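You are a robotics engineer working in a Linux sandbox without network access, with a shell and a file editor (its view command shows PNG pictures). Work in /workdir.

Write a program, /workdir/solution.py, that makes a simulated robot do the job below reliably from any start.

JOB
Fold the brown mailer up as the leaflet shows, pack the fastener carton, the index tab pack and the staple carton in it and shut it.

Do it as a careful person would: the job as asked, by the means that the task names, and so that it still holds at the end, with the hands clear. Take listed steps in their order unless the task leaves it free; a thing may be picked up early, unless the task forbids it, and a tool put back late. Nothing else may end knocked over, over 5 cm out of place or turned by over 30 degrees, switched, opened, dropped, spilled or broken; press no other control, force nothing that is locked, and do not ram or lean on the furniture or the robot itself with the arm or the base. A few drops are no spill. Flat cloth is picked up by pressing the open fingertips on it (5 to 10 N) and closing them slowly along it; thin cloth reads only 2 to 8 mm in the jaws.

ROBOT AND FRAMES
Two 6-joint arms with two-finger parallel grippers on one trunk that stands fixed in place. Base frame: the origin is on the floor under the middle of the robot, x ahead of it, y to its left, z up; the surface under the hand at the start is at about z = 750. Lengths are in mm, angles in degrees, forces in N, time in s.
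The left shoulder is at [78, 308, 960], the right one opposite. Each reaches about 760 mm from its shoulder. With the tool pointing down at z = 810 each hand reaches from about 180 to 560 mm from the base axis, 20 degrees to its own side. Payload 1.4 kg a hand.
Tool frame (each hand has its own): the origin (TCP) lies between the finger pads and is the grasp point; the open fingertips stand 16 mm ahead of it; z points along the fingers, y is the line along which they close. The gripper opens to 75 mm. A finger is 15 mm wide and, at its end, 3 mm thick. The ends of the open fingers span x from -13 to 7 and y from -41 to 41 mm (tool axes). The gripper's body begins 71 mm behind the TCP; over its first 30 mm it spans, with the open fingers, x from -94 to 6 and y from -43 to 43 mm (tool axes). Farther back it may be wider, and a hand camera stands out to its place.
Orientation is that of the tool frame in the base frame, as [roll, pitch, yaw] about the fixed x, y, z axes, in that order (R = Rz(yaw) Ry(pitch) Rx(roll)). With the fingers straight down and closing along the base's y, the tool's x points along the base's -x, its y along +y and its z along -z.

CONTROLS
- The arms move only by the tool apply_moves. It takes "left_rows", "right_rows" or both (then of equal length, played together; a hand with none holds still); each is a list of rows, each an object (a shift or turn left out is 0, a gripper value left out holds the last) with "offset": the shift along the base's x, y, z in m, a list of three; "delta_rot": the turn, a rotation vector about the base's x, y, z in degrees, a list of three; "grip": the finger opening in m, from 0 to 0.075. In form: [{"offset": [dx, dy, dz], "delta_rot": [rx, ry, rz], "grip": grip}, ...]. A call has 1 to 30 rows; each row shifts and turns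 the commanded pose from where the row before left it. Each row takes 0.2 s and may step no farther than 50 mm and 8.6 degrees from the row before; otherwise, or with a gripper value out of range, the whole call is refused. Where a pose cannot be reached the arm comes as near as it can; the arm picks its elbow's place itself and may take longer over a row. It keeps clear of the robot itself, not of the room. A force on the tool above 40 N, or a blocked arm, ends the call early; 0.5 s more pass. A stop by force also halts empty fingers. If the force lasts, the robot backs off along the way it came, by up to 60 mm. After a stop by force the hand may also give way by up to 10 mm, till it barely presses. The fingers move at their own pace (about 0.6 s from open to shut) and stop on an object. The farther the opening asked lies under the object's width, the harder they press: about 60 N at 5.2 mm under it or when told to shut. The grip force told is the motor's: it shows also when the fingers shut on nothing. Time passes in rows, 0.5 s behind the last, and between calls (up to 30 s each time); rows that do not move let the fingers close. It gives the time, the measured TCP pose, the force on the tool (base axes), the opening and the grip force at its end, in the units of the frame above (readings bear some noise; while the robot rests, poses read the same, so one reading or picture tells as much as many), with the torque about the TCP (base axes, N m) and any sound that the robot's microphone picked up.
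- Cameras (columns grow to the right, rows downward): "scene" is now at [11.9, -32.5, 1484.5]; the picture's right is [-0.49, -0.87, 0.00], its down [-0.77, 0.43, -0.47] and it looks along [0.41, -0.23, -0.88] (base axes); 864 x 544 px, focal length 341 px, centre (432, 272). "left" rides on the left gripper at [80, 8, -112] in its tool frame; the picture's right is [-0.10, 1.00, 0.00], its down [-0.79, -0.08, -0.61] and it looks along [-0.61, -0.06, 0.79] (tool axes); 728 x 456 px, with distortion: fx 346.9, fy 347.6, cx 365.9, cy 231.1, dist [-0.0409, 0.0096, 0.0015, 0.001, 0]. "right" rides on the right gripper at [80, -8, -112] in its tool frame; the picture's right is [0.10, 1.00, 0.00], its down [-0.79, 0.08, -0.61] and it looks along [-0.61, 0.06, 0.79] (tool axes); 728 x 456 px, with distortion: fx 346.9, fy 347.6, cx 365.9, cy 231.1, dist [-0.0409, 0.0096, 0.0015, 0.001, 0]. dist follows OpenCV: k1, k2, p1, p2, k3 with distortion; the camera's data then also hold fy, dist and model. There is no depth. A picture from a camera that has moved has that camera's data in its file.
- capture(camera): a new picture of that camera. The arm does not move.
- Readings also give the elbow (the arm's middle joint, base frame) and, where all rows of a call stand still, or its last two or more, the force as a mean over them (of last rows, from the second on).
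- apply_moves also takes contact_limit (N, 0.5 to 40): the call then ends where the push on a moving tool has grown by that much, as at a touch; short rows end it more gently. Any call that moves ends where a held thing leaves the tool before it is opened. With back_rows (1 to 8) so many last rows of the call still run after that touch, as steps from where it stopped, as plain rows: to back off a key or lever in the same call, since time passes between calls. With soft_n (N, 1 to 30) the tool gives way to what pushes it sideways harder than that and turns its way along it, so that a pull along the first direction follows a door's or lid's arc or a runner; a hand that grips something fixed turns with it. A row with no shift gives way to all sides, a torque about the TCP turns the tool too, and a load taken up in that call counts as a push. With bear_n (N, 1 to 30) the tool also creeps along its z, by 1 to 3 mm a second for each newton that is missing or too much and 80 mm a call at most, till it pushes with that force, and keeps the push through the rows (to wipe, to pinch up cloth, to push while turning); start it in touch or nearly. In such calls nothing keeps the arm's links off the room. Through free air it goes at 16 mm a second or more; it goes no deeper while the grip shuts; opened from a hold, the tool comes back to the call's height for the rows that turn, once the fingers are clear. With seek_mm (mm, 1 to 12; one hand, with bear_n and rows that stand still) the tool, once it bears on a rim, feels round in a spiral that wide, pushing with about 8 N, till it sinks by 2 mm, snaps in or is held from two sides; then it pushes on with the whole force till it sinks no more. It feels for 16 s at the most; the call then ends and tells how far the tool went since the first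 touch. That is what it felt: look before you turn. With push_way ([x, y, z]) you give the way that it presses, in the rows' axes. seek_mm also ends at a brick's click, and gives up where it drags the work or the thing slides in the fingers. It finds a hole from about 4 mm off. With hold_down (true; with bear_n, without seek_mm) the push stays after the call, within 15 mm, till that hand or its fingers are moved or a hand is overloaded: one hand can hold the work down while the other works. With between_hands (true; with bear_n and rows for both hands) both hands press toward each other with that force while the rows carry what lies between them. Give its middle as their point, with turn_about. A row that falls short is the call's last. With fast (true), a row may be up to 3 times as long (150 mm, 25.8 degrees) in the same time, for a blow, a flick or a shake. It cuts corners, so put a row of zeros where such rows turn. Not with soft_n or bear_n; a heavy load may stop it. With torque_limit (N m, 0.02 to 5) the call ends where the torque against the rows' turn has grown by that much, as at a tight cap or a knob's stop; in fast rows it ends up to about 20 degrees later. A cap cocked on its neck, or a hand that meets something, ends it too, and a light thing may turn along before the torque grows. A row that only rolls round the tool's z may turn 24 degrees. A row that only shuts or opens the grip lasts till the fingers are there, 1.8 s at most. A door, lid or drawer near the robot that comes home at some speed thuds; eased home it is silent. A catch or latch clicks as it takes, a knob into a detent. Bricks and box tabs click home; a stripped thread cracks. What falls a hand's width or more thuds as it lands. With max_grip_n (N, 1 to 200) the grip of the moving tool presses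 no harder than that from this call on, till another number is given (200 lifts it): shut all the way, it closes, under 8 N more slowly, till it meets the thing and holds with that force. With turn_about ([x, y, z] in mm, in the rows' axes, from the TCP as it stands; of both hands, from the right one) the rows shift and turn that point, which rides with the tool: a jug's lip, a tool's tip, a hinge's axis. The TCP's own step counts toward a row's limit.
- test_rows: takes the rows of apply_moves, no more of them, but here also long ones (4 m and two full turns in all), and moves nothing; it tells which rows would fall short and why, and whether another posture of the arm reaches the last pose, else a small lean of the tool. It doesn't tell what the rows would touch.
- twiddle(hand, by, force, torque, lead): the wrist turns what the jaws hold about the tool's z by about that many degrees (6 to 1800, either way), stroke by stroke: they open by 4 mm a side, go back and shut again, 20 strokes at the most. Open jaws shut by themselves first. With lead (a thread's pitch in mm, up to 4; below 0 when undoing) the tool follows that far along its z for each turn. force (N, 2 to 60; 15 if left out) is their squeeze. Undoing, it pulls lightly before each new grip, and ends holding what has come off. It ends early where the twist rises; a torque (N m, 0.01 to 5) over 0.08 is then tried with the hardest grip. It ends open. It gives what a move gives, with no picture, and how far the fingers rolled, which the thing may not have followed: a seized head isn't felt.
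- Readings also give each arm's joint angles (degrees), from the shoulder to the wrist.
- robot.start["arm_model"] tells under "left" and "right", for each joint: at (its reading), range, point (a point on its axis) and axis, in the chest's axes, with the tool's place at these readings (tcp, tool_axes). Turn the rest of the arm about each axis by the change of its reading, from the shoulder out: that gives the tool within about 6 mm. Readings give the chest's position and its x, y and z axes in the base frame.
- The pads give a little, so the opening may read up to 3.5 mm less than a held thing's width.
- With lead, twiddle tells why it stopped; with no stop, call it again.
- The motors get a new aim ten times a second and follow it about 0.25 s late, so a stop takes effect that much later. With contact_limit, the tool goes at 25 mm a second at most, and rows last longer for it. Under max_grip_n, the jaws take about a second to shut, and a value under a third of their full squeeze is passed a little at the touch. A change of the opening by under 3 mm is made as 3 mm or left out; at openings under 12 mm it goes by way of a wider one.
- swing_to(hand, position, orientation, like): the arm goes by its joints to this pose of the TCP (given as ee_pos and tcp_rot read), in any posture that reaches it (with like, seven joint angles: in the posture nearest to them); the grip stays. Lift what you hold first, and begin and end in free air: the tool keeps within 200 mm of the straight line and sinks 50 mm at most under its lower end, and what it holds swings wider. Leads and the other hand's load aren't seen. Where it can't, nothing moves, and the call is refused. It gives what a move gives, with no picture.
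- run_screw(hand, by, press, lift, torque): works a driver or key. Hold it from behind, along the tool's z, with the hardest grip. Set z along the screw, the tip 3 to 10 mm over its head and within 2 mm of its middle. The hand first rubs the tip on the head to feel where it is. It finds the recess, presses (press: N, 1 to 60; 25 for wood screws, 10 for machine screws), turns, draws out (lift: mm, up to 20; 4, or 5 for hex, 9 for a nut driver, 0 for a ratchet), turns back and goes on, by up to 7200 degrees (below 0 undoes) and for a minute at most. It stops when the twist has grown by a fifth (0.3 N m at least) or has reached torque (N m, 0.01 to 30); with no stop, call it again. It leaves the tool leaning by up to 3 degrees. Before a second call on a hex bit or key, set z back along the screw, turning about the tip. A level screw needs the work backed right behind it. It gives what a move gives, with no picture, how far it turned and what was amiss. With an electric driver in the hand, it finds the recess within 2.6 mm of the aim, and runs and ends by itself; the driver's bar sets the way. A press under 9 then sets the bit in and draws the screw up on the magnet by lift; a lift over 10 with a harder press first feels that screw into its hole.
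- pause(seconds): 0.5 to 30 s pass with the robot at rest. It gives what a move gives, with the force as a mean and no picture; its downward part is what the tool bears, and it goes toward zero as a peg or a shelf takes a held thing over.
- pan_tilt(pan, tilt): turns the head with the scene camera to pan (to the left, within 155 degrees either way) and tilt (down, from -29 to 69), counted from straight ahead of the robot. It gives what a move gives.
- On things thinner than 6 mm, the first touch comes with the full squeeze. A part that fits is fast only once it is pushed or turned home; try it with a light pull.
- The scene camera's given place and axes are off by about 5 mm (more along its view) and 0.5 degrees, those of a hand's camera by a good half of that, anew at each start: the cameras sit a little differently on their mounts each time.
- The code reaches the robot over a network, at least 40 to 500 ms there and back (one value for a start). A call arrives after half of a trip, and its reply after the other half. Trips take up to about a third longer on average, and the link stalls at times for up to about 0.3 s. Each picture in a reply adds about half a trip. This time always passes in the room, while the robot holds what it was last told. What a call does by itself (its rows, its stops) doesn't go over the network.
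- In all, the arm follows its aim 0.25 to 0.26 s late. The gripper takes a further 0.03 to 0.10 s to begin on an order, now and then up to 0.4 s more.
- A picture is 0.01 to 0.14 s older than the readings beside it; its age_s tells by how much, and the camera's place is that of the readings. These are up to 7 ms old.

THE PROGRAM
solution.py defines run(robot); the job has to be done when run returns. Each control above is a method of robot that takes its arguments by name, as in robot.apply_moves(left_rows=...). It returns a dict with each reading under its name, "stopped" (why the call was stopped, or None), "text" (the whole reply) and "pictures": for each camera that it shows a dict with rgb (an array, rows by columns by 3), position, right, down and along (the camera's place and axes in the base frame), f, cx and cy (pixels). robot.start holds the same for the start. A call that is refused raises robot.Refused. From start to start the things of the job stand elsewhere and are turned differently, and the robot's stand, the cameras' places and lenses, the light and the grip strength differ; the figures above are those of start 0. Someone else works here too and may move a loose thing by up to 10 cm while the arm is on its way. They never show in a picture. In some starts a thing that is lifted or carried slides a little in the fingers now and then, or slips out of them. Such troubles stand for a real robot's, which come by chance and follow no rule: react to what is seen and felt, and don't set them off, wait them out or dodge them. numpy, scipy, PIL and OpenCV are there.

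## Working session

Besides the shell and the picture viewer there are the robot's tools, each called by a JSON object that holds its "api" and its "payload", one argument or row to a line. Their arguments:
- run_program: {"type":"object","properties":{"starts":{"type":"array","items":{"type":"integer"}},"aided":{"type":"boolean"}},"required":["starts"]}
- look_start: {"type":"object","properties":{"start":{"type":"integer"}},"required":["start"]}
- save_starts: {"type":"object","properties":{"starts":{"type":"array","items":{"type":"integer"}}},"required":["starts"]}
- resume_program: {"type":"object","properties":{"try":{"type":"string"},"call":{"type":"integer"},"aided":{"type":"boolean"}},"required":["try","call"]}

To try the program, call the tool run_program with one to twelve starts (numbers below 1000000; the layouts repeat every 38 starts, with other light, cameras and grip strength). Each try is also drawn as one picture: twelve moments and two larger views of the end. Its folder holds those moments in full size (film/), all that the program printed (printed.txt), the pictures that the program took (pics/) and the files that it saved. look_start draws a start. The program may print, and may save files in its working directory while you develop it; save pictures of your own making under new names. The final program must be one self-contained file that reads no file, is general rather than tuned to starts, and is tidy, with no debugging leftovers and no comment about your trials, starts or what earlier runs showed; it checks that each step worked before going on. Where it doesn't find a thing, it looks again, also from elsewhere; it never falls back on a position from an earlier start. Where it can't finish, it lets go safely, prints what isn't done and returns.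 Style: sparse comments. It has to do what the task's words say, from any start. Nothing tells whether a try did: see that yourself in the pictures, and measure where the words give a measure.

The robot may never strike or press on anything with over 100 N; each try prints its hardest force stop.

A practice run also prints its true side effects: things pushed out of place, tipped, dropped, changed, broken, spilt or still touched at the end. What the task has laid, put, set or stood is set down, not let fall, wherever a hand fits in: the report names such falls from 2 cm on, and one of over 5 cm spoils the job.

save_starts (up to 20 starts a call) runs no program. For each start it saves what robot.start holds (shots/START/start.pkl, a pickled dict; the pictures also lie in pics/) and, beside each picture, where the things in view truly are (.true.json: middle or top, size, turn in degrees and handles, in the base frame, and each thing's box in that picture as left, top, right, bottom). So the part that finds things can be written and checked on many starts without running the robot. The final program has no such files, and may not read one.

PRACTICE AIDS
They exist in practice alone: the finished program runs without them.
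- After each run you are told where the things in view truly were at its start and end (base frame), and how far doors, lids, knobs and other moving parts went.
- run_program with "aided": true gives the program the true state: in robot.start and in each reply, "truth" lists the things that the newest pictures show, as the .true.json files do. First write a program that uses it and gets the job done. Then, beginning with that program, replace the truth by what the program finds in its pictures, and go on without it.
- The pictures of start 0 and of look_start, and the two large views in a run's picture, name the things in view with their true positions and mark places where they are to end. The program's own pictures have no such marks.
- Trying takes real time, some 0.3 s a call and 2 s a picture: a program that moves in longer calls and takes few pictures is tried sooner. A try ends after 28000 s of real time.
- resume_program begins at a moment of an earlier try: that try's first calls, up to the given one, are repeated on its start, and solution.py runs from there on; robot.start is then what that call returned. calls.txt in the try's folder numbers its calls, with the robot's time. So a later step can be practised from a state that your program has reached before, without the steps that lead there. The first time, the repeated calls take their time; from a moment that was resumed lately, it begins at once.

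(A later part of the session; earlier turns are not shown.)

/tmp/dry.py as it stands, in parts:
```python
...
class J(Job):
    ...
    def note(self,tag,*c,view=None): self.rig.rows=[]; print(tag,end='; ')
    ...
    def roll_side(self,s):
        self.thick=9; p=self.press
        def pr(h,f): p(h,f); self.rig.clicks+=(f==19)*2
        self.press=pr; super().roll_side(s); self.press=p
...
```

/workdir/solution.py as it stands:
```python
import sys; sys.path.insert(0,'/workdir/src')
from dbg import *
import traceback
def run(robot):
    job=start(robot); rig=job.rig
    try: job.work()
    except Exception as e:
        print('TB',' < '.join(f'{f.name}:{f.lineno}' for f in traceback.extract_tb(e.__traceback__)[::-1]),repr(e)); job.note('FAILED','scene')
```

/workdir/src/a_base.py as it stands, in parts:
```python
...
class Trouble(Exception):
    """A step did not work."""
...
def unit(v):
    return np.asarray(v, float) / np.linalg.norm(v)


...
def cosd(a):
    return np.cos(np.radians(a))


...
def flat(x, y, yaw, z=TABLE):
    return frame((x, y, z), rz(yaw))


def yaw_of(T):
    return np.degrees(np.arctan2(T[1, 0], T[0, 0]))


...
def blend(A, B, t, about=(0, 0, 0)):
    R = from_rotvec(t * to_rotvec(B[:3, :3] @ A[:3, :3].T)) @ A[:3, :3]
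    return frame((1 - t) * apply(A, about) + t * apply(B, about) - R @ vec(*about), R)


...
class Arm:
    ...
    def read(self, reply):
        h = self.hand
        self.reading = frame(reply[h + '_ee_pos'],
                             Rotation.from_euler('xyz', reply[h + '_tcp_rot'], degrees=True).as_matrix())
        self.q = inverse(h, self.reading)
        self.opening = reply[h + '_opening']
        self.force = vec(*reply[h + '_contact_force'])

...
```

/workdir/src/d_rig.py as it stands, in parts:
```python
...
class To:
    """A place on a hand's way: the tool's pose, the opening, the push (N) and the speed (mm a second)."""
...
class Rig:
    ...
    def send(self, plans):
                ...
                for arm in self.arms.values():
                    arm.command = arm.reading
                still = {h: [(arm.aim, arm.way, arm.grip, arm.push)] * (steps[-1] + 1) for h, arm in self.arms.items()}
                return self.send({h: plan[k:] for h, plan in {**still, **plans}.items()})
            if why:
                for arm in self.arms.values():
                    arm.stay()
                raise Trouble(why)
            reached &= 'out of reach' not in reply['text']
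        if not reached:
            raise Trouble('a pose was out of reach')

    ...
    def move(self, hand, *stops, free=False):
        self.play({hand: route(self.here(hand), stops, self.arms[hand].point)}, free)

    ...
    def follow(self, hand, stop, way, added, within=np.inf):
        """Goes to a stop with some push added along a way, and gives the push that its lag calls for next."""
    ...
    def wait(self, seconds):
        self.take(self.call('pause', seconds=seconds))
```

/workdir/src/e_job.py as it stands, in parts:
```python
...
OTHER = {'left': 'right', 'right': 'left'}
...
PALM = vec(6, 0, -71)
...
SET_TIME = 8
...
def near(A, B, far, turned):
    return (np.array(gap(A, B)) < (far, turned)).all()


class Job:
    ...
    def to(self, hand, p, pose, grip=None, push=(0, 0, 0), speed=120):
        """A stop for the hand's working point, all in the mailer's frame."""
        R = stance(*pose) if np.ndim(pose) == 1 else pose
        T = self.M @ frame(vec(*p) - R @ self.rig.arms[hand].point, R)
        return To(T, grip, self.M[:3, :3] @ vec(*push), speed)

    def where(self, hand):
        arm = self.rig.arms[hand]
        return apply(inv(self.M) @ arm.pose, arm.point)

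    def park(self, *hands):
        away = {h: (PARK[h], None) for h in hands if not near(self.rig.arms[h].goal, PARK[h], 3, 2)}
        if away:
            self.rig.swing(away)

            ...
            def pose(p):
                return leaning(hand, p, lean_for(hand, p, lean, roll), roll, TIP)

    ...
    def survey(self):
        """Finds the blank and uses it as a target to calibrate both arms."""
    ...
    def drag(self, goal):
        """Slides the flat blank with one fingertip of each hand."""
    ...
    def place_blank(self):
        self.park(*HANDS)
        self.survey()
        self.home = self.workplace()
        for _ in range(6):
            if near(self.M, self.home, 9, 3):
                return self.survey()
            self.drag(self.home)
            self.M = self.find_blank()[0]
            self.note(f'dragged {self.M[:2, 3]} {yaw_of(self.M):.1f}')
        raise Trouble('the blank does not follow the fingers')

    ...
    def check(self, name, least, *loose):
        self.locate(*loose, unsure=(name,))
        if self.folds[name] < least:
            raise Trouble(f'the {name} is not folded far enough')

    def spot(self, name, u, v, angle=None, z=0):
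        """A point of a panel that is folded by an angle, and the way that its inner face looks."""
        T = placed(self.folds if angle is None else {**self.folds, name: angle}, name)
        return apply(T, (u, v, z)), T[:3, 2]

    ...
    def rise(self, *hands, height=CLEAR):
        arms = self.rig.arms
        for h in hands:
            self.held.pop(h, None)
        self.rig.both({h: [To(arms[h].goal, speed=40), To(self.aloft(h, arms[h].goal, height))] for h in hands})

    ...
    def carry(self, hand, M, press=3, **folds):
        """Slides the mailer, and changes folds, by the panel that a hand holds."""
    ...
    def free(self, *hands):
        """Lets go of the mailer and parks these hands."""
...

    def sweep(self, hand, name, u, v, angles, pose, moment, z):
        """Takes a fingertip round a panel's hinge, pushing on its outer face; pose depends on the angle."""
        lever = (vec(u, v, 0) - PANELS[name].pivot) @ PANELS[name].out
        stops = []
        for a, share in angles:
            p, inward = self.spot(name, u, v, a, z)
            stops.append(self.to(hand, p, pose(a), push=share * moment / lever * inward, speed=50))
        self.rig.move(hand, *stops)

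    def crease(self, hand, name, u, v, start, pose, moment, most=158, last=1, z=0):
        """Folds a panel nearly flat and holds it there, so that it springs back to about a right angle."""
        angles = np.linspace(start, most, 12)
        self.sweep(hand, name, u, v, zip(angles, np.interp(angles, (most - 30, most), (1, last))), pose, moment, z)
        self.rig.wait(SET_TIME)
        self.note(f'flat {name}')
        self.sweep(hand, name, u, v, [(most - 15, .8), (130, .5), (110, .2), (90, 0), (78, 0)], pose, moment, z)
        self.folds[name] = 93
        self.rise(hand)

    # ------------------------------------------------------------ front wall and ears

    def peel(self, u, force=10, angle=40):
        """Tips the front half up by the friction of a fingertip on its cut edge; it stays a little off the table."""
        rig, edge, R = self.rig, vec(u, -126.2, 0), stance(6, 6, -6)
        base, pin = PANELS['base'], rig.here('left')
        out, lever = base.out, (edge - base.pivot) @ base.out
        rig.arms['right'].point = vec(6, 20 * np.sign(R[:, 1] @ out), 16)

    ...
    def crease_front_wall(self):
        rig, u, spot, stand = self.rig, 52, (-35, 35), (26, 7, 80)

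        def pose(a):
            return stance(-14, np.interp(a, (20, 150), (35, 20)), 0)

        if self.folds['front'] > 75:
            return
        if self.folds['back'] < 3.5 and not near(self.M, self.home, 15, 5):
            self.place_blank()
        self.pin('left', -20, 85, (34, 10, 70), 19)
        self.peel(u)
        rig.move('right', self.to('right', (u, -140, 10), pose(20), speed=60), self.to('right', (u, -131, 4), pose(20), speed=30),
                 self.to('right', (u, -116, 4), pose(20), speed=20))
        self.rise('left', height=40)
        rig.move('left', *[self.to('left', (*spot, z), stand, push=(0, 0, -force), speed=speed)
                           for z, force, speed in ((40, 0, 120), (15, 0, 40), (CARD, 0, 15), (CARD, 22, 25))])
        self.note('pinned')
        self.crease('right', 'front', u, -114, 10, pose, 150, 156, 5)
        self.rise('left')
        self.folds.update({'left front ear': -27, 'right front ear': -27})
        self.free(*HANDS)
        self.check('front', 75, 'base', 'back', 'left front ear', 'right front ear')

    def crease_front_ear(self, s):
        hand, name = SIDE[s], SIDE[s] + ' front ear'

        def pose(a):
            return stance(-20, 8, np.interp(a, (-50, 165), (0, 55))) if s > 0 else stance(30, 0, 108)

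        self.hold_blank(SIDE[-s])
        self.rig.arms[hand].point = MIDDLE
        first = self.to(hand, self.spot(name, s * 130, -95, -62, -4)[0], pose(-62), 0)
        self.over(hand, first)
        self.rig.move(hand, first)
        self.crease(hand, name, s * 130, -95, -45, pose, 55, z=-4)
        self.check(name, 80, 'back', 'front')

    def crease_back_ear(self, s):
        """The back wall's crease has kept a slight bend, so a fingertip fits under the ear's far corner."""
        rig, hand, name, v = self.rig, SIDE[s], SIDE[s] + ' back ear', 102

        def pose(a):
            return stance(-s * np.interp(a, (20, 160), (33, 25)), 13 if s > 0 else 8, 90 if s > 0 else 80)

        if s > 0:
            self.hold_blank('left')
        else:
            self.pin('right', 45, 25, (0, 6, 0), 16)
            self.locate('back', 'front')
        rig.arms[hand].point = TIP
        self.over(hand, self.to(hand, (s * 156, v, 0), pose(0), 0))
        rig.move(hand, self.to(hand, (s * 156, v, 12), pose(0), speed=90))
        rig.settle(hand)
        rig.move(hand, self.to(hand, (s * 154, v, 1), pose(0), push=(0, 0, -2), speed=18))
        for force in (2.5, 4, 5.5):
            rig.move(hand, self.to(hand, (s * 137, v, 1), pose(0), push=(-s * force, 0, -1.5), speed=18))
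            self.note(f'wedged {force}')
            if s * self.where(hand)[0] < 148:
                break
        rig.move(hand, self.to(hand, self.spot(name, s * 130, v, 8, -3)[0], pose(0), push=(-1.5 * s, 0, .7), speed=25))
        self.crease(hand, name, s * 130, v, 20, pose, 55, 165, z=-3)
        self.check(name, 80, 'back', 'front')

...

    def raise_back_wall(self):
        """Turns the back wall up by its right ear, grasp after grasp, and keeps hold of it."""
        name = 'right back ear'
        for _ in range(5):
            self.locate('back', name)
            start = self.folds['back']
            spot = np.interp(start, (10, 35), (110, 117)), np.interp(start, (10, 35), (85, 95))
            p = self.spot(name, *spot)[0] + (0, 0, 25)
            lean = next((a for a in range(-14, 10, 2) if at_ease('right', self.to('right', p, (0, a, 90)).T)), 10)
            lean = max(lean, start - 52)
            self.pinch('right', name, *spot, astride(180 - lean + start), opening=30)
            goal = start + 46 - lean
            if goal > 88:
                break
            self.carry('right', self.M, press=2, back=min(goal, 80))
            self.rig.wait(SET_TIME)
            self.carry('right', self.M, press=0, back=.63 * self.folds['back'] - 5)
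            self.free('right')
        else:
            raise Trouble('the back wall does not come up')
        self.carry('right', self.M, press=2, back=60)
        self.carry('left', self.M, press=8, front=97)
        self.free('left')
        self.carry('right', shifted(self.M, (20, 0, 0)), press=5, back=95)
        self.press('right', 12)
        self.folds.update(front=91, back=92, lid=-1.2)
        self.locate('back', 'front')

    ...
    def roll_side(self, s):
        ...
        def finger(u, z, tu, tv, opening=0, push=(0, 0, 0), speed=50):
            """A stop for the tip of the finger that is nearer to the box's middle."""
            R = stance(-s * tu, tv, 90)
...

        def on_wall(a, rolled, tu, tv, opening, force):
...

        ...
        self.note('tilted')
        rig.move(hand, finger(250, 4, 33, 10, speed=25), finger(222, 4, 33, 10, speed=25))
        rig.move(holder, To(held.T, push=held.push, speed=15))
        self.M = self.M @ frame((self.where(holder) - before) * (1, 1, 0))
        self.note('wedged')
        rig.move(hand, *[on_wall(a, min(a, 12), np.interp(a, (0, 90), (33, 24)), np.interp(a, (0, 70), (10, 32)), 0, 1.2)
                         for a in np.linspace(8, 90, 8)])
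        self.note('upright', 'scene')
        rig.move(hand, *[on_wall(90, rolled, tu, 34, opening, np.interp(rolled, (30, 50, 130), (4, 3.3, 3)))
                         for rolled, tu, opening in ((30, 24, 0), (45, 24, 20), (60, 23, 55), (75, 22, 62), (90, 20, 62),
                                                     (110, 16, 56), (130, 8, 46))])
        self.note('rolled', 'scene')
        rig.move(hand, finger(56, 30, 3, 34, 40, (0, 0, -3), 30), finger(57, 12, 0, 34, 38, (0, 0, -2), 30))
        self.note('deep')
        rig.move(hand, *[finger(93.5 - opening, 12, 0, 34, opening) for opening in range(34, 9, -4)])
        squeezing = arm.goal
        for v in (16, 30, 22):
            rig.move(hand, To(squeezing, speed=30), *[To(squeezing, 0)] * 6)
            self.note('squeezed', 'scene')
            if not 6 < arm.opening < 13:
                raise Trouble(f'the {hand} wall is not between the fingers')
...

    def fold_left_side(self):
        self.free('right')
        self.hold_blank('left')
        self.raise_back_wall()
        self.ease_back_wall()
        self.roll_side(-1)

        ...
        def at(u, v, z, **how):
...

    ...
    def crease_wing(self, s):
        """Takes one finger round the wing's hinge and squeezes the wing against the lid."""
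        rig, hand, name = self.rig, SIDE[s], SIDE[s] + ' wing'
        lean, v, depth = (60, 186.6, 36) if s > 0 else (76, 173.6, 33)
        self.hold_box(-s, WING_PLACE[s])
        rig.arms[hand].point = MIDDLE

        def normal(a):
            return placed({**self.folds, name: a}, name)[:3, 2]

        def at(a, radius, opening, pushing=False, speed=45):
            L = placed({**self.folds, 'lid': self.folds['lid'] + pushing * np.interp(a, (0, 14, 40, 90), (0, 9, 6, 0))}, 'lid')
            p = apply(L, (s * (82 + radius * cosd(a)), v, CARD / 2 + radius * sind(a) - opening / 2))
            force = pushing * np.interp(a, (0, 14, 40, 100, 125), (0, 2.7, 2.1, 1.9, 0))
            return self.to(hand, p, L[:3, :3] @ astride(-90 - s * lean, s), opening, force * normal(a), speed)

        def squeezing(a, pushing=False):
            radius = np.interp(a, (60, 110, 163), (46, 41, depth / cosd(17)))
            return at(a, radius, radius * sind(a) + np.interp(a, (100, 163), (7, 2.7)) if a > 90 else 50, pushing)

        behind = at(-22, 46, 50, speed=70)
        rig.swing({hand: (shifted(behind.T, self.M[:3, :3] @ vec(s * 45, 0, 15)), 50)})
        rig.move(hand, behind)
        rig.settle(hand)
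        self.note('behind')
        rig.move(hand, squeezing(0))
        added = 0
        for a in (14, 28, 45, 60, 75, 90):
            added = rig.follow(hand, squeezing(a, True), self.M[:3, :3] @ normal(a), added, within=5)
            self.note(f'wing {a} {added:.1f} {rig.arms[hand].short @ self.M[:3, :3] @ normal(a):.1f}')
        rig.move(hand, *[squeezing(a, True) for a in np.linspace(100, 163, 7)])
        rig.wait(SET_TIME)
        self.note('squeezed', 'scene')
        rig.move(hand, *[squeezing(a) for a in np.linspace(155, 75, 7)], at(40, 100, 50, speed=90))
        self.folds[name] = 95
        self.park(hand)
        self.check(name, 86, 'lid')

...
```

```bash
cd /workdir; python3 - <<'E'
import re
p='src/d_rig.py'; s=open(p).read()
s=s.replace("""            reached &= 'out of reach' not in reply['text']
""","""            for far, turned in re.findall(r'short by ([\\d.]+) mm and ([\\d.]+) deg', reply['text']):
                reached &= float(far) < 12 and float(turned) < 6
""")
open(p,'w').write(s)

p='src/e_job.py'; s=open(p).read()
def rep(a,b,n=1):
    global s
    assert s.count(a)>=1,a
    assert n is None or s.count(a)==n,(a,s.count(a))
    s=s.replace(a,b)
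rep("""        for _ in range(6):
            if near(self.M, self.home, 9, 3):
                return self.survey()
            self.drag(self.home)
""","""        for k in range(7):
            if near(self.M, self.home, 9 + k / 2, 3 + k / 4):
                return self.survey()
            far, turned = gap(self.M, self.home)
            self.drag(blend(self.M, self.home, 1 + 5 / (far + 3 * turned)))
""")
a=s.index("    def sweep(self"); b=s.index("    # ------------------------------------------------------------ front wall and ears")
s=s[:a]+'''    def crease(self, hand, name, spot, pose, moment, start, most, last=1, z=0):
        """Folds a panel nearly flat and holds it there, so that it springs back to about a right angle.

        A fingertip pushes on its outer face; its spot and pose depend on the angle."""
        rig, holder = self.rig, self.rig.arms[OTHER[hand]]
        grasp = inv(holder.pose) @ self.M

        def stop(a, share=1):
            p, inward = self.spot(name, *spot(a), a, z)
            lever = (vec(*spot(a), 0) - PANELS[name].pivot) @ PANELS[name].out
            return self.to(hand, p, pose(a), push=share * moment / lever * inward, speed=50)

        def track():
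            X = holder.pose @ grasp
            self.M = flat(X[0, 3], X[1, 3], yaw_of(X))

        angles, added = np.linspace(start, most, 12), 0
        if name.endswith('ear'):
            for a in angles[angles < 125]:
                added = rig.follow(hand, stop(a), unit(stop(a).push), max(added, 0), within=7)
                track()
                self.note(f'ear {a:.0f} {added:.1f} {rig.arms[hand].short @ unit(stop(a).push):.1f}')
            angles = angles[angles >= 125]
        rig.move(hand, *[stop(a, np.interp(a, (most - 30, most), (1, last))) for a in angles])
        rig.wait(SET_TIME)
        self.note(f'flat {name}')
        rig.move(hand, *[stop(a, share) for a, share in ((most - 15, .8), (130, .5), (110, .2), (90, 0), (78, 0))])
        if name.endswith('ear'):
            track()
        self.folds[name] = 93
        self.rise(hand)
        self.park(hand)

'''+s[b:]
rep("""        self.crease('right', 'front', u, -114, 10, pose, 150, 156, 5)
""","""        self.crease('right', 'front', lambda a: (u, -114), pose, 150, 10, 156, last=5)
""")
rep("""        self.crease(hand, name, s * 130, -95, -45, pose, 55, z=-4)
""","""        self.crease(hand, name, lambda a: (s * 130, -95), pose, 60, -45, 155, z=-4)
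""")
rep("""        self.crease(hand, name, s * 130, v, 20, pose, 55, 165, z=-3)
""","""        self.crease(hand, name, lambda a: (s * 130, np.interp(a, (10, 60), (v, 90))), pose, 60, 20, 163, z=-3)
""")
rep("""        self.carry('left', self.M, press=8, front=97)
        self.free('left')
""","""        self.stand_front_wall()
        self.free('left')
""")
rep("""        self.folds.update(front=91, back=92, lid=-1.2)
""","""        self.folds.update(back=92, lid=-1.2)
""")
rep('''    def raise_back_wall(self):
''','''    def stand_front_wall(self):
        """Sets the held front wall to lean out a little, so that the inner walls get past it."""
        for _ in range(4):
            normal = self.M[:3, :3].T @ self.rig.arms['left'].pose[:3, 1]
            self.folds['front'] = 90 - np.degrees(np.arctan(normal[2] / normal[1]))
            self.note(f'front {self.folds["front"]:.1f}')
            if abs(self.folds['front'] - 88.7) < .8:
                return
            self.carry('left', self.M, press=8, front=88.7)

    def raise_back_wall(self):
''')
a=s.index("        rig.move(hand, finger(56, 30, 3, 34"); b=s.index("    def fold_left_side(self)")
s=s[:a]+'''        if self.where(hand)[2] > 60:
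            raise Trouble(f'the {hand} inner wall does not go down')
        # The wall may stop the hand here; the squeeze then shows whether it is in place.
        with suppress(Trouble):
            rig.move(hand, finger(56, 30, 3, 34, 40, (0, 0, -3), 30), finger(57, 12, 0, 34, 38, (0, 0, -2), 30))
            self.note('deep')
            rig.move(hand, *[finger(93.5 - opening, 12, 0, 34, opening) for opening in range(34, 9, -4)])
        squeezing = arm.goal
        for v in (16, 28, 22, 16):
            with suppress(Trouble):
                self.seat_wall(hand, squeezing, v, clicks + 2)
            if rig.clicks >= clicks + 2:
                self.folds.update({outer: 90, top: 90, inner: 90, hand + ' front ear': 90, hand + ' back ear': 90})
                return
        raise Trouble(f'the tabs of the {hand} wall do not click home')

    def seat_wall(self, hand, squeezing, v, clicks):
        """Squeezes a double wall, then presses on its top with the palm while the fingers keep the tabs over the slots."""
        rig, arm = self.rig, self.rig.arms[hand]
        rig.move(hand, To(squeezing, speed=30), *[To(squeezing, 0)] * 6)
        self.note('squeezed', 'scene')
        seated = 6 < arm.opening < 13
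        rig.move(hand, *[To(squeezing, 17 if seated else 40)] * 3)
        if not seated:
            return
        u = self.where(hand)[0]
        rig.move(hand, self.to(hand, (u, v, 20), (0, 42, 90), speed=30), self.to(hand, (u, v, 8), (0, 42, 90), push=(0, 0, -3), speed=20))
        arm.point, rig.squeeze = PALM, 6
        try:
            for opening, force in ((0, 3), (0, 14), (17, 14), (0, 19)):
                if rig.clicks < clicks:
                    rig.move(hand, *[To(arm.goal, opening, arm.push, 300)] * 6, To(arm.goal, push=(0, 0, -force), speed=25))
                    self.note(f'pressed {force} {rig.clicks - clicks + 2}')
            rig.move(hand, To(arm.goal, 17, speed=25))
        finally:
            arm.point, rig.squeeze = TIP, 200

'''+s[b:]
rep("""        lean, v, depth = (60, 186.6, 36) if s > 0 else (76, 173.6, 33)
""","""        lean, v, span, depth = (60, 186.6, 52, 36) if s > 0 else (76, 173.6, 49, 33)
""")
rep("""pushing * np.interp(a, (0, 14, 40, 90), (0, 9, 6, 0))}, 'lid')""","""pushing * np.interp(a, (0, 14, 36, 90), (0, 9, 9, 0))}, 'lid')""")
rep("""np.interp(a, (0, 14, 40, 100, 125), (0, 2.7, 2.1, 1.9, 0))""","""np.interp(a, (0, 14, 30, 45, 100, 125), (0, 2.5, 2.5, 2, 1.9, 0))""")
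rep("""            radius = np.interp(a, (60, 110, 163), (46, 41, depth / cosd(17)))
""","""            radius = np.interp(a, (40, 65, 110, 163), (span, 46, 41, depth / cosd(17)))
""")
rep("""        behind = at(-22, 46, 50, speed=70)""","""        behind = at(-22, span - 2, 50, speed=70)""")
rep("""        for a in (14, 28, 45, 60, 75, 90):
            added = rig.follow(hand, squeezing(a, True), self.M[:3, :3] @ normal(a), added, within=5)
""","""        for a in (14, 25, 36, 48, 60, 75, 90):
            added = rig.follow(hand, squeezing(a, True), self.M[:3, :3] @ normal(a), added, within=4)
""")
rep("self.check(name, 86, 'lid')","self.check(name, 70, 'lid')")
open(p,'w').write(s)
E
cat /tmp/dry.py; grep -h " rolled:" runs/061_start*/out.txt | sed -E 's/.*(li|ri)=([0-9.]+).*  ([LR]\[.*)/\1 \2 \3/' | cut -c1-100
```

```text
import sys; sys.path.insert(0,'/workdir/dev'); sys.path.insert(0,'/workdir/src')
from fake import *
import e_job
class R(FakeRig):
    def play(self,paths,free=False):
        for h,p in paths.items():
            for r in p:
                q=inverse(h,r.T)
                if slack(q)<-1: print('UNREACH',h,r.T[:3,3],q)
        super().play(paths,free)
        for h,a in self.arms.items():
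            a.opening=a.grip if a.grip>0 else (job.thick if h==job.hand or job.hand is None else a.opening)
class J(Job):
    thick=2.5; hand=None
    def note(self,tag,*c,view=None): self.rig.rows=[]; print(tag,end='; ')
    def locate(self,*a,**k): pass
    def picture(self): return None
    def peel(self,u): self.rig.arms['right'].point=vec(6,20,16); self.over('right',self.to('right',(u,-134,0),(6,6,-6),40)); self.folds['back']=8
    def roll_side(self,s):
        self.thick=9; p=self.press
        def pr(h,f): p(h,f); self.rig.clicks+=(f==19)*2
        self.press=pr; super().roll_side(s); self.press=p
    def find_goods(self,n): self.thick=GOODS[n][0][1]; return flat(400,190,88,758)
    def crease_wing(self,s): self.thick=2.5; super().crease_wing(s)
job=J(R()); job.M=job.home=flat(385,-232,-52)
e_job.find_carton=lambda *a: flat(400,190,88,758); R.look=lambda s,n: None
for w,st,d in job.steps()[1:]:
    print('\n##',w); st(); print(job.held)
job.back_off()
#350 846s rolled: M=403,-235,751 -90 t0 B=87.3 lfe=95.2 rfe=95.8 lbe=48.9 rbe=100.9 lt=16.1  L[-94.1
li 25.9 L[-73.2   2.2  57.8]o46 R[85.6 35.6 41.9]o2
ri 32.9 L[-93.5   3.3  22.2]o9 R[76.6 -1.3 42.4]o46
li 31.3 L[-76.8   1.3  42.8]o46 R[87.7 31.2 40.5]o2
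ri 43.0 L[-93.8   9.3  21.3]o9 R[75.4 -2.5 42.6]o46
li 25.9 L[-75.2   0.7  43.7]o46 R[87.7 32.  40.7]o2
ri 51.4 L[-93.3   7.   22.4]o9 R[75.3  2.7 45.1]o46
li 15.5 L[-78.3  -0.7  65.6]o46 R[86.8 33.2 40.4]o2
li 37.2 L[-75.5  -0.3  45.2]o46 R[89.  31.5 37. ]o2
li 77.9 L[-87.5  -4.   37.5]o46 R[89.7 39.3 41.6]o2
li 75.2 L[-88.6  -2.2  34.4]o46 R[88.8 30.2 33. ]o2
li 16.9 L[-75.4   1.6  65.7]o46 R[85.6 36.8 37.2]o2
ri 42.3 L[-94.2   6.4  27.4]o9 R[75.2 -3.1 41.6]o46
li 36.0 L[-76.    4.4  48. ]o46 R[89.1 33.5 37.3]o2
ri 46.1 L[-94.    6.8  23.5]o9 R[72.1  1.6 46.8]o46
li 38.6 L[-75.2   2.8  49.5]o46 R[86.5 29.7 38.4]o2
ri 40.1 L[-93.6   5.7  16.6]o8 R[74.   0.2 45.6]o46
li 61.5 L[-85.1  14.1  52.8]o47 R[90.8 31.  39. ]o2
li 31.8 L[-74.3   2.9  53.2]o46 R[90.7 33.8 37.1]o2
ri 43.8 L[-91.1   3.4  21.9]o9 R[74.5 -2.4 42.5]o46
li 34.5 L[-73.7   1.6  57.4]o46 R[88.9 38.6 36.7]o2
ri 49.1 L[-94.4   6.   22.8]o9 R[78.1 -1.5 42.2]o46
ri 107.9 L[-93.2   7.3  22.5]o9 R[91.5 -5.2 33.4]o46
```

```bash
cd /workdir; python3 - <<'E'
p='src/e_job.py'; s=open(p).read()
def rep(a,b,n=1):
    global s
    assert s.count(a)==n,(a,s.count(a))
    s=s.replace(a,b)
rep("""        if self.where(hand)[2] > 60:
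            raise Trouble(f'the {hand} inner wall does not go down')
""","")
rep("""        rig.move(hand, *[on_wall(90, rolled, tu, 34, opening, np.interp(rolled, (30, 50, 130), (4, 3.3, 3)))
                         for rolled, tu, opening in ((30, 24, 0), (45, 24, 20), (60, 23, 55), (75, 22, 62), (90, 20, 62),
                                                     (110, 16, 56), (130, 8, 46))])
""","""        stops = [on_wall(90, rolled, tu, 34, opening, np.interp(rolled, (30, 50, 130), (4, 3.3, 3)))
                 for rolled, tu, opening in ((30, 24, 0), (45, 24, 20), (60, 23, 55), (75, 22, 62), (90, 20, 62),
                                             (110, 16, 56), (130, 8, 46))]
        rig.move(hand, *stops[:4])
        added = 0
        for stop in stops[4:]:
            added = rig.follow(hand, stop, unit(stop.push), max(added, 0), within=12)
            self.note(f'rolling {added:.1f} {arm.short @ unit(stop.push):.1f}', 'scene')
""")
rep("""        self.note('rolled', 'scene')
""","")
open(p,'w').write(s)
E
cat > dev/build.py <<'E'
"""Concatenates src/*.py into one self-contained file."""
import re,sys
out=[]
for f in ('a_base','b_box','c_cam','d_rig','e_job'):
    s=open(f'/workdir/src/{f}.py').read()
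    s=re.sub(r'^from [a-e]_\w+ import \*\n+','',s)
    s=re.sub(r'^ *self\.note\(.*\)\n','',s,flags=re.M)
    s=re.sub(r'^ *self\.force = .*\n','',s,flags=re.M)
    out.append(s.strip('\n')+'\n')
text='\n\n'.join(out)
assert 'note(' not in text
compile(text,'solution.py','exec')
open(sys.argv[1] if len(sys.argv)>1 else '/workdir/solution.py','w').write(text)
print(len(text.split('\n')),'lines')
E
cp solution.py dev/driver.py; python3 dev/build.py /tmp/built.py; cat dev/fake.py | head -60
```

```text
1850 lines
"""Offline check of the job's moves: joint slack, stand keep-out, hand-hand, table, panels."""
import sys; sys.path.insert(0,'/workdir/src')
from dbg import *
from dbg import _sph,_link
def hand_cloud(hand,opening,step=4.):
    P=[]
    for s in (1,-1):
        for (z0,b0,t0),(z1,b1,t1) in zip(FIN,FIN[1:]):
            for t in np.arange(0,1,step/max(abs(z1-z0),abs(b1-b0))):
                z,b,th=z0+(z1-z0)*t,b0+(b1-b0)*t,t0+(t1-t0)*t
                for x in np.linspace(b,6.5,int((6.5-b)/step)+2):
                    P+=[(x,s*opening/2,z),(x,s*(opening/2+th),z)]
    nf=len(P); g=lambda a,b: np.linspace(a,b,int(abs(b-a)/7)+2)
    def box(x0,x1,y0,y1,z0,z1):
        return [(x,y,z) for x in g(x0,x1) for y in g(y0,y1) for z in g(z0,z1) if x in (x0,x1) or y in (y0,y1) or z in (z0,z1)]
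    m=1 if hand=='left' else -1
    P+=box(-94,6,-43,43,-101,-71)+box(-75,-13,-31,31,-190,-101)+box(6,75,-8,8,-130,-114)+box(68,106,8*m-21,8*m+21,-142,-104)
    return np.array(P,float),nf
_clouds={}
def cloud(hand,opening):
    k=(hand,round(opening))
    if k not in _clouds: _clouds[k]=hand_cloud(*k)
    return _clouds[k]
def panel_gap(P,folds,name):
    Q=apply(inv(placed(folds,name)),P); O=PANELS[name].outline; A,B=O,np.roll(O,-1,0); D=B-A
    w=Q[:,None,:2]-A; t=np.clip((w*D).sum(-1)/(D*D).sum(-1),0,1); d=np.linalg.norm(w-t[...,None]*D,axis=-1).min(1)
    cr=((A[:,1]>Q[:,None,1])!=(B[:,1]>Q[:,None,1]))&(Q[:,None,0]<A[:,0]+(Q[:,None,1]-A[:,1])*D[:,0]/(D[:,1]+1e-12))
    d=np.where(cr.sum(1)%2,-d,d); h=np.abs(Q[:,2]-CARD/2)-CARD/2
    return np.where((d>0)|(h>0),np.hypot(np.maximum(d,0),np.maximum(h,0)),np.maximum(d,h))
def stretch(q):
    return .5*(516.2-np.sqrt(264**2+252.2**2+2*264*252.2*cosd(max(q[2]-13.76,0))))-2 if q[2]>13.76 else q[2]-16
class FakeRobot:
    start={'left_ee_pos':[281.4,425.5,959.9],'left_tcp_rot':[-180,-2,-179.4],'left_opening':75,'left_contact_force':[0,0,0],
           'right_ee_pos':[351.7,-178.8,962.4],'right_tcp_rot':[178.9,.3,-179.3],'right_opening':75,'right_contact_force':[0,0,0]}
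class FakeRig(Rig):
    def __init__(self):
        super().__init__(FakeRobot); self.rows=[]; self.history=[]
        for h,a in self.arms.items(): a.aim=a.q=inverse(h,PARK[h])
    def play(self,paths,free=False):
        n=max(map(len,paths.values()))
        for i in range(n):
            cmd={}
            for h,a in self.arms.items():
                if h in paths:
                    r=paths[h][min(i,len(paths[h])-1)]; a.aim=a.q=inverse(h,r.T); a.grip=r.grip; a.opening=max(r.grip,2); a.push=r.push; a.true=r.T
                cmd[h]=a.aim+give(h,a.aim,a.push,a.point)
            self.rows.append({h:(a.goal,a.grip,cmd[h],h in paths) for h,a in self.arms.items()})
    def settle(self,*a,**k): pass
    def wait(self,s): pass
    def call(self,*a,**k): return None
    def take(self,r): pass
class FakeJob(Job):
    verbose=True; tips=False; panels=True
    def __init__(self,X=400,yaw=None,Y=-232):
        super().__init__(FakeRig()); self.M=flat(X,Y,WORK_YAW if yaw is None else yaw); self.home=(X,Y); self.worst={}; self.before={}; self.shots=[]
    def locate(self,*a,**k): pass
    def note(self,tag,*cams):
        rows,self.rig.rows=self.rig.rows,[]
        if not rows: return
        out={}
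```

```bash
cd /workdir; python3 - <<'E'
s=open('/tmp/dry.py').read()
a=s.index("    def roll_side"); b=s.index("    def find_goods")
s=s[:a]+"""    def roll_side(self,s):
        self.thick=9; super().roll_side(s)
    def seat_wall(self,h,sq,v,c):
        super().seat_wall(h,sq,v,c); self.rig.clicks+=2*(v==28)
"""+s[b:]
open('dev/dry.py','w').write(s)
E
python3 dev/dry.py 2>&1 | cut -c1-420
```

```text
## the front wall
pinned left; pinned; flat front; {}

## the left back ear
pinned right; wedged 2.5; ear 20 0.0 0.0; ear 33 0.0 0.0; ear 46 0.0 0.0; ear 59 0.0 0.0; ear 72 0.0 0.0; ear 85 0.0 0.0; ear 98 0.0 0.0; ear 111 0.0 0.0; ear 124 0.0 0.0; flat left back ear; {'right': 'base'}

## the left front ear
pinched front; ear -45 0.0 0.0; ear -27 0.0 0.0; ear -9 0.0 0.0; ear 10 0.0 0.0; ear 28 0.0 0.0; ear 46 0.0 0.0; ear 64 0.0 0.0; ear 82 0.0 0.0; ear 100 0.0 0.0; ear 119 0.0 0.0; flat left front ear; {'right': 'front'}

## the right front ear
pinched front; ear -45 0.0 0.0; ear -27 0.0 0.0; ear -9 0.0 0.0; ear 10 0.0 0.0; ear 28 0.0 0.0; ear 46 0.0 0.0; ear 64 0.0 0.0; ear 82 0.0 0.0; ear 100 0.0 0.0; ear 119 0.0 0.0; flat right front ear; {'left': 'front'}

## the right back ear
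wedged 2.5; ear 20 0.0 0.0; ear 33 0.0 0.0; ear 46 0.0 0.0; ear 59 0.0 0.0; ear 72 0.0 0.0; ear 85 0.0 0.0; ear 98 0.0 0.0; ear 111 0.0 0.0; ear 124 0.0 0.0; flat right back ear; {'left': 'front'}

## the back wall and the left side
pinched right back ear; pinched right back ear; front 93.0; front 88.7; tilted; wedged; upright; rolling 0.0 0.0; rolling 0.0 0.0; rolling 0.0 0.0; deep; squeezed; pressed 3 0; pressed 14 0; pressed 14 0; pressed 19 0; squeezed; pressed 3 0; pressed 14 0; pressed 14 0; pressed 19 0; {'right': 'right back ear'}

## the right side
wall; wall; tilted; wedged; upright; rolling 0.0 0.0; rolling 0.0 0.0; rolling 0.0 0.0; deep; squeezed; pressed 3 0; pressed 14 0; pressed 14 0; pressed 19 0; squeezed; pressed 3 0; pressed 14 0; pressed 14 0; pressed 19 0; {'left': 'left outer'}

## packing the fastener carton
wall; carton [400. 190. 758.] 88.0 [400. 190. 758.] 88.0; hover  [400. 190. 758.] 88.0; sunk 10.0; gripped 42.0; over 42.0; down; {}

## packing the index tab pack
carton [400. 190. 758.] 88.0 [400. 190. 758.] 88.0; hover  [400. 190. 758.] 88.0; sunk 10.0; gripped 45.0; over 45.0; down; {}

## packing the staple carton
carton [400. 190. 758.] 88.0 [400. 190. 758.] 88.0; hover  [400. 190. 758.] 88.0; sunk 10.0; gripped 38.0; over 38.0; down; {}

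## the right wing
pinched front; behind; wing 14 0.0 0.0; wing 25 0.0 0.0; wing 36 0.0 0.0; wing 48 0.0 0.0; wing 60 0.0 0.0; wing 75 0.0 0.0; wing 90 0.0 0.0; squeezed; {'left': 'front'}

## the tuck flap
pinched front; pinched; bent; {'right': 'front'}

## the left wing
behind; wing 14 0.0 0.0; wing 25 0.0 0.0; wing 36 0.0 0.0; wing 48 0.0 0.0; wing 60 0.0 0.0; wing 75 0.0 0.0; wing 90 0.0 0.0; squeezed; {'right': 'front'}

## shutting the lid
above; pushed; lid 5.0 0.0 0.0; lid 11.0 0.0 0.0; lid 17.0 0.0 0.0; lid 23.0 0.0 0.0; lid 29.0 0.0 0.0; lid 35.0 0.0 0.0; lid 41.0 0.0 0.0; lid 47.0 0.0 0.0; lid 53.0 0.0 0.0; lid 59.0 0.0 0.0; lid 65.0 0.0 0.0; entered; tucked; down; pressed; {}
```

{"api": "run_program", "payload": {
  "starts": [64,65,66,67,68,69,70,71,72,73,74,75],
  "aided": true
}}

```text
start 64: the program ran to its end; ended at 787 s after 409 calls; force stops 1, the hardest at 41 N; side effects: none; picture: runs/062_start64/film.png
truly, at the start (base frame, mm): brown mailer middle [420.0, -169.0, 751.0], turned -104.0 degrees; fastener carton middle [327.0, 245.0, 766.0], turned -91.0 degrees; brown mailer inside top [424.0, -170.0, 753.0], turned -104.0 degrees; index tab pack middle [412.0, 248.0, 766.0], turned -88.0 degrees; staple carton middle [497.0, 251.0, 766.0], turned -85.0 degrees; brown mailer front wall middle [331.0, -146.0, 751.0], turned to 0.0 degrees (shut 90.0, open 0.0); brown mailer left front ear middle [361.0, -35.0, 751.0], turned to -0.0 degrees (shut 90.0, open 0.0); brown mailer right front ear middle [304.0, -259.0, 751.0], turned to -0.0 degrees (shut 90.0, open 0.0); brown mailer left outer wall middle [452.0, -45.0, 751.0], turned to -0.0 degrees (shut 90.0, open 0.0); brown mailer left wall top middle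 [462.0, -9.0, 751.0], turned to 0.0 degrees (shut 90.0, open 0.0); brown mailer right outer wall middle [388.0, -293.0, 751.0], turned to -0.0 degrees (shut 90.0, open 0.0); brown mailer back wall middle [509.0, -192.0, 751.0], turned to -0.0 degrees (shut 90.0, open 0.0); brown mailer left inner wall middle [471.0, 27.0, 751.0], turned to 0.0 degrees (shut 90.0, open 0.0); brown mailer right wall top middle [379.0, -330.0, 751.0], turned to 0.0 degrees (shut 90.0, open 0.0); goods board middle [412.0, 248.0, 754.0], turned -88.0 degrees; brown mailer left back ear middle [537.0, -80.0, 751.0], turned to 0.0 degrees (shut 90.0, open 0.0)
truly, at the end (base frame, mm): brown mailer middle [388.0, -99.0, 751.0], turned -89.0 degrees; fastener carton middle [327.0, 245.0, 766.0], turned -91.0 degrees; brown mailer inside top [392.0, -99.0, 753.0], turned -89.0 degrees; index tab pack middle [412.0, 248.0, 766.0], turned -88.0 degrees; staple carton middle [497.0, 251.0, 766.0], turned -85.0 degrees; brown mailer right inner wall middle [391.0, -303.0, 752.0], turned to 0.1 degrees (shut 90.0, open 0.0); goods board middle [412.0, 248.0, 754.0], turned -88.0 degrees; brown mailer right wall top middle [390.0, -265.0, 752.0], turned to 0.1 degrees (shut 90.0, open 0.0); cleaning drawer middle [363.0, -550.0, 637.0], slid to 0.0 (shut 0.0, open 270.0); brown mailer right front ear middle [356.0, -191.0, 785.0], turned to 86.3 degrees (shut 90.0, open 0.0); brown mailer right outer wall middle [390.0, -227.0, 752.0], turned to 0.0 degrees (shut 90.0, open 0.0); brown mailer right lid wing middle [454.0, -206.0, 876.0], turned to -0.0 degrees (shut 90.0, open 0.0); brown mailer right back ear middle [424.0, -197.0, 786.0], turned to 71.2 degrees (shut 90.0, open 0.0); stationery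 drawer middle [364.0, 250.0, 637.0], slid to 0.0 (shut 0.0, open 270.0); brown mailer front wall middle [330.0, -100.0, 786.0], turned to 88.1 degrees (shut 90.0, open 0.0); brown mailer tuck flap middle [458.0, -99.0, 963.0], turned to 0.2 degrees (shut 90.0, open 0.0)
truly, parts that move: brown mailer front wall turns from 90 (shut) to 0 (open) degrees: 0 at the start, 0 to 154.8 on the way, 88.1 at the end; brown mailer left front ear turns from 90 (shut) to 0 (open) degrees: -0 at the start, -57.6 to 155.5 on the way, 89.5 at the end; brown mailer right front ear turns from 90 (shut) to 0 (open) degrees: -0 at the start, -52.1 to 159.1 on the way, 86.3 at the end; brown mailer left outer wall turns from 90 (shut) to 0 (open) degrees: -0 at the start, -1.5 to 90.4 on the way, 89.6 at the end; brown mailer left wall top turns from 90 (shut) to 0 (open) degrees: 0 at the start, -0.2 to 97.9 on the way, 84.6 at the end; brown mailer right outer wall turns from 90 (shut) to 0 (open) degrees: -0 at the start, -0.2 to 4.2 on the way, 0 at the end; brown mailer back wall turns from 90 (shut) to 0 (open) degrees: -0 at the start, -0 to 92.4 on the way, 86.9 at the end; brown mailer left inner wall turns from 90 (shut) to 0 (open) degrees: 0 at the start, -0.1 to 108.4 on the way, 94.8 at the end

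start 65: the program ran to its end; ended at 1128 s after 527 calls; force stops 0; side effects: none; picture: runs/062_start65/film.png
truly, at the start (base frame, mm): brown mailer middle [421.0, -265.0, 751.0], turned -50.0 degrees; fastener carton middle [340.0, 90.0, 766.0], turned -93.0 degrees; brown mailer inside top [424.0, -263.0, 753.0], turned -50.0 degrees; index tab pack middle [425.0, 90.0, 766.0], turned -90.0 degrees; staple carton middle [510.0, 90.0, 766.0], turned -87.0 degrees; brown mailer left front ear middle [278.0, -235.0, 751.0], turned to -0.0 degrees (shut 90.0, open 0.0); brown mailer left outer wall middle [339.0, -167.0, 751.0], turned to -0.0 degrees (shut 90.0, open 0.0); brown mailer left wall top middle [315.0, -138.0, 751.0], turned to 0.0 degrees (shut 90.0, open 0.0); brown mailer front wall middle [351.0, -324.0, 751.0], turned to 0.0 degrees (shut 90.0, open 0.0); brown mailer left inner wall middle [291.0, -110.0, 751.0], turned to 0.0 degrees (shut 90.0, open 0.0); brown mailer left back ear middle [416.0, -119.0, 751.0], turned to 0.0 degrees (shut 90.0, open 0.0); brown mailer back wall middle [492.0, -206.0, 751.0], turned to -0.0 degrees (shut 90.0, open 0.0); brown mailer right front ear middle [426.0, -412.0, 751.0], turned to -0.0 degrees (shut 90.0, open 0.0); brown mailer left lid wing middle [492.0, -66.0, 751.0], turned to 0.0 degrees (shut 90.0, open 0.0); brown mailer right outer wall middle [504.0, -363.0, 751.0], turned to -0.0 degrees (shut 90.0, open 0.0); brown mailer lid middle [561.0, -148.0, 751.0], turned to 0.0 degrees (shut 90.0, open 0.0)
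truly, at the end (base frame, mm): brown mailer middle [393.0, -107.0, 751.0], turned -83.0 degrees; fastener carton middle [399.0, -109.0, 761.0], turned -84.0 degrees; brown mailer inside top [397.0, -107.0, 753.0], turned -83.0 degrees; index tab pack middle [396.0, -111.0, 778.0], turned -83.0 degrees; staple carton middle [400.0, -114.0, 794.0], turned -83.0 degrees; brown mailer right front ear middle [371.0, -201.0, 785.0], turned to 89.5 degrees (shut 90.0, open 0.0); brown mailer right wall top middle [403.0, -197.0, 821.0], turned to 87.6 degrees (shut 90.0, open 0.0); brown mailer right outer wall middle [404.0, -200.0, 786.0], turned to 89.6 degrees (shut 90.0, open 0.0); brown mailer right inner wall middle [403.0, -193.0, 787.0], turned to 91.8 degrees (shut 90.0, open 0.0); brown mailer right lid wing middle [403.0, -186.0, 793.0], turned to 96.6 degrees (shut 90.0, open 0.0); brown mailer right back ear middle [434.0, -193.0, 784.0], turned to 89.5 degrees (shut 90.0, open 0.0); brown mailer front wall middle [335.0, -114.0, 786.0], turned to 89.3 degrees (shut 90.0, open 0.0); brown mailer tuck flap middle [338.0, -114.0, 785.0], turned to 88.4 degrees (shut 90.0, open 0.0); brown mailer lid middle [393.0, -107.0, 818.0], turned to 91.3 degrees (shut 90.0, open 0.0); cleaning drawer middle [363.0, -700.0, 637.0], slid to 0.0 (shut 0.0, open 270.0); brown mailer back wall middle [449.0, -101.0, 786.0], turned to 91.1 degrees (shut 90.0, open 0.0)
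truly, parts that move: brown mailer left front ear turns from 90 (shut) to 0 (open) degrees: -0 at the start, -55.4 to 159.7 on the way, 89.8 at the end; brown mailer left outer wall turns from 90 (shut) to 0 (open) degrees: -0 at the start, -1.2 to 90.7 on the way, 89.7 at the end; brown mailer left wall top turns from 90 (shut) to 0 (open) degrees: 0 at the start, 0 to 90.7 on the way, 81.6 at the end; brown mailer front wall turns from 90 (shut) to 0 (open) degrees: 0 at the start, 0 to 154.2 on the way, 89.3 at the end; brown mailer left inner wall turns from 90 (shut) to 0 (open) degrees: 0 at the start, 0 to 103.8 on the way, 97.7 at the end; brown mailer left back ear turns from 90 (shut) to 0 (open) degrees: 0 at the start, -0.8 to 158.8 on the way, 89.5 at the end; brown mailer back wall turns from 90 (shut) to 0 (open) degrees: -0 at the start, -0 to 92.4 on the way, 91.1 at the end; brown mailer right front ear turns from 90 (shut) to 0 (open) degrees: -0 at the start, -50.5 to 166.5 on the way, 89.5 at the end

start 66: the program ran to its end; ended at 1261 s after 607 calls; force stops 0; side effects: none; picture: runs/062_start66/film.png
truly, at the start (base frame, mm): brown mailer middle [329.0, -212.0, 751.0], turned -108.0 degrees; fastener carton middle [340.0, 140.0, 766.0], turned -93.0 degrees; brown mailer inside top [333.0, -214.0, 753.0], turned -108.0 degrees; index tab pack middle [425.0, 140.0, 766.0], turned -90.0 degrees; staple carton middle [510.0, 140.0, 766.0], turned -87.0 degrees; brown mailer left front ear middle [278.0, -75.0, 751.0], turned to -0.0 degrees (shut 90.0, open 0.0); brown mailer front wall middle [242.0, -185.0, 751.0], turned to 0.0 degrees (shut 90.0, open 0.0); brown mailer left outer wall middle [368.0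, -90.0, 751.0], turned to -0.0 degrees (shut 90.0, open 0.0); brown mailer left wall top middle [379.0, -54.0, 751.0], turned to 0.0 degrees (shut 90.0, open 0.0); brown mailer left back ear middle [450.0, -129.0, 751.0], turned to 0.0 degrees (shut 90.0, open 0.0); brown mailer left inner wall middle [390.0, -19.0, 751.0], turned to 0.0 degrees (shut 90.0, open 0.0); brown mailer back wall middle [417.0, -240.0, 751.0], turned to -0.0 degrees (shut 90.0, open 0.0); brown mailer right front ear middle [208.0, -295.0, 751.0], turned to -0.0 degrees (shut 90.0, open 0.0); brown mailer right outer wall middle [291.0, -334.0, 751.0], turned to -0.0 degrees (shut 90.0, open 0.0); brown mailer right back ear middle [381.0, -350.0, 751.0], turned to 0.0 degrees (shut 90.0, open 0.0); brown mailer right wall top middle [279.0, -371.0, 751.0], turned to 0.0 degrees (shut 90.0, open 0.0)
truly, at the end (base frame, mm): brown mailer middle [396.0, -102.0, 751.0], turned -82.0 degrees; index tab pack middle [403.0, -110.0, 778.0], turned -80.0 degrees; staple carton middle [406.0, -109.0, 794.0], turned -81.0 degrees; brown mailer right front ear middle [377.0, -196.0, 785.0], turned to 89.5 degrees (shut 90.0, open 0.0); brown mailer right wall top middle [409.0, -191.0, 820.0], turned to 90.7 degrees (shut 90.0, open 0.0); brown mailer right outer wall middle [409.0, -195.0, 786.0], turned to 89.6 degrees (shut 90.0, open 0.0); brown mailer right inner wall middle [408.0, -188.0, 786.0], turned to 88.7 degrees (shut 90.0, open 0.0); brown mailer right lid wing middle [408.0, -180.0, 793.0], turned to 97.6 degrees (shut 90.0, open 0.0); brown mailer right back ear middle [439.0, -187.0, 784.0], turned to 89.5 degrees (shut 90.0, open 0.0); brown mailer front wall middle [339.0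, -110.0, 786.0], turned to 89.3 degrees (shut 90.0, open 0.0); brown mailer tuck flap middle [342.0, -109.0, 785.0], turned to 88.4 degrees (shut 90.0, open 0.0); cleaning drawer middle [363.0, -650.0, 637.0], slid to 0.0 (shut 0.0, open 270.0); brown mailer lid middle [397.0, -102.0, 818.0], turned to 91.2 degrees (shut 90.0, open 0.0); goods board middle [425.0, 140.0, 754.0], turned -90.0 degrees
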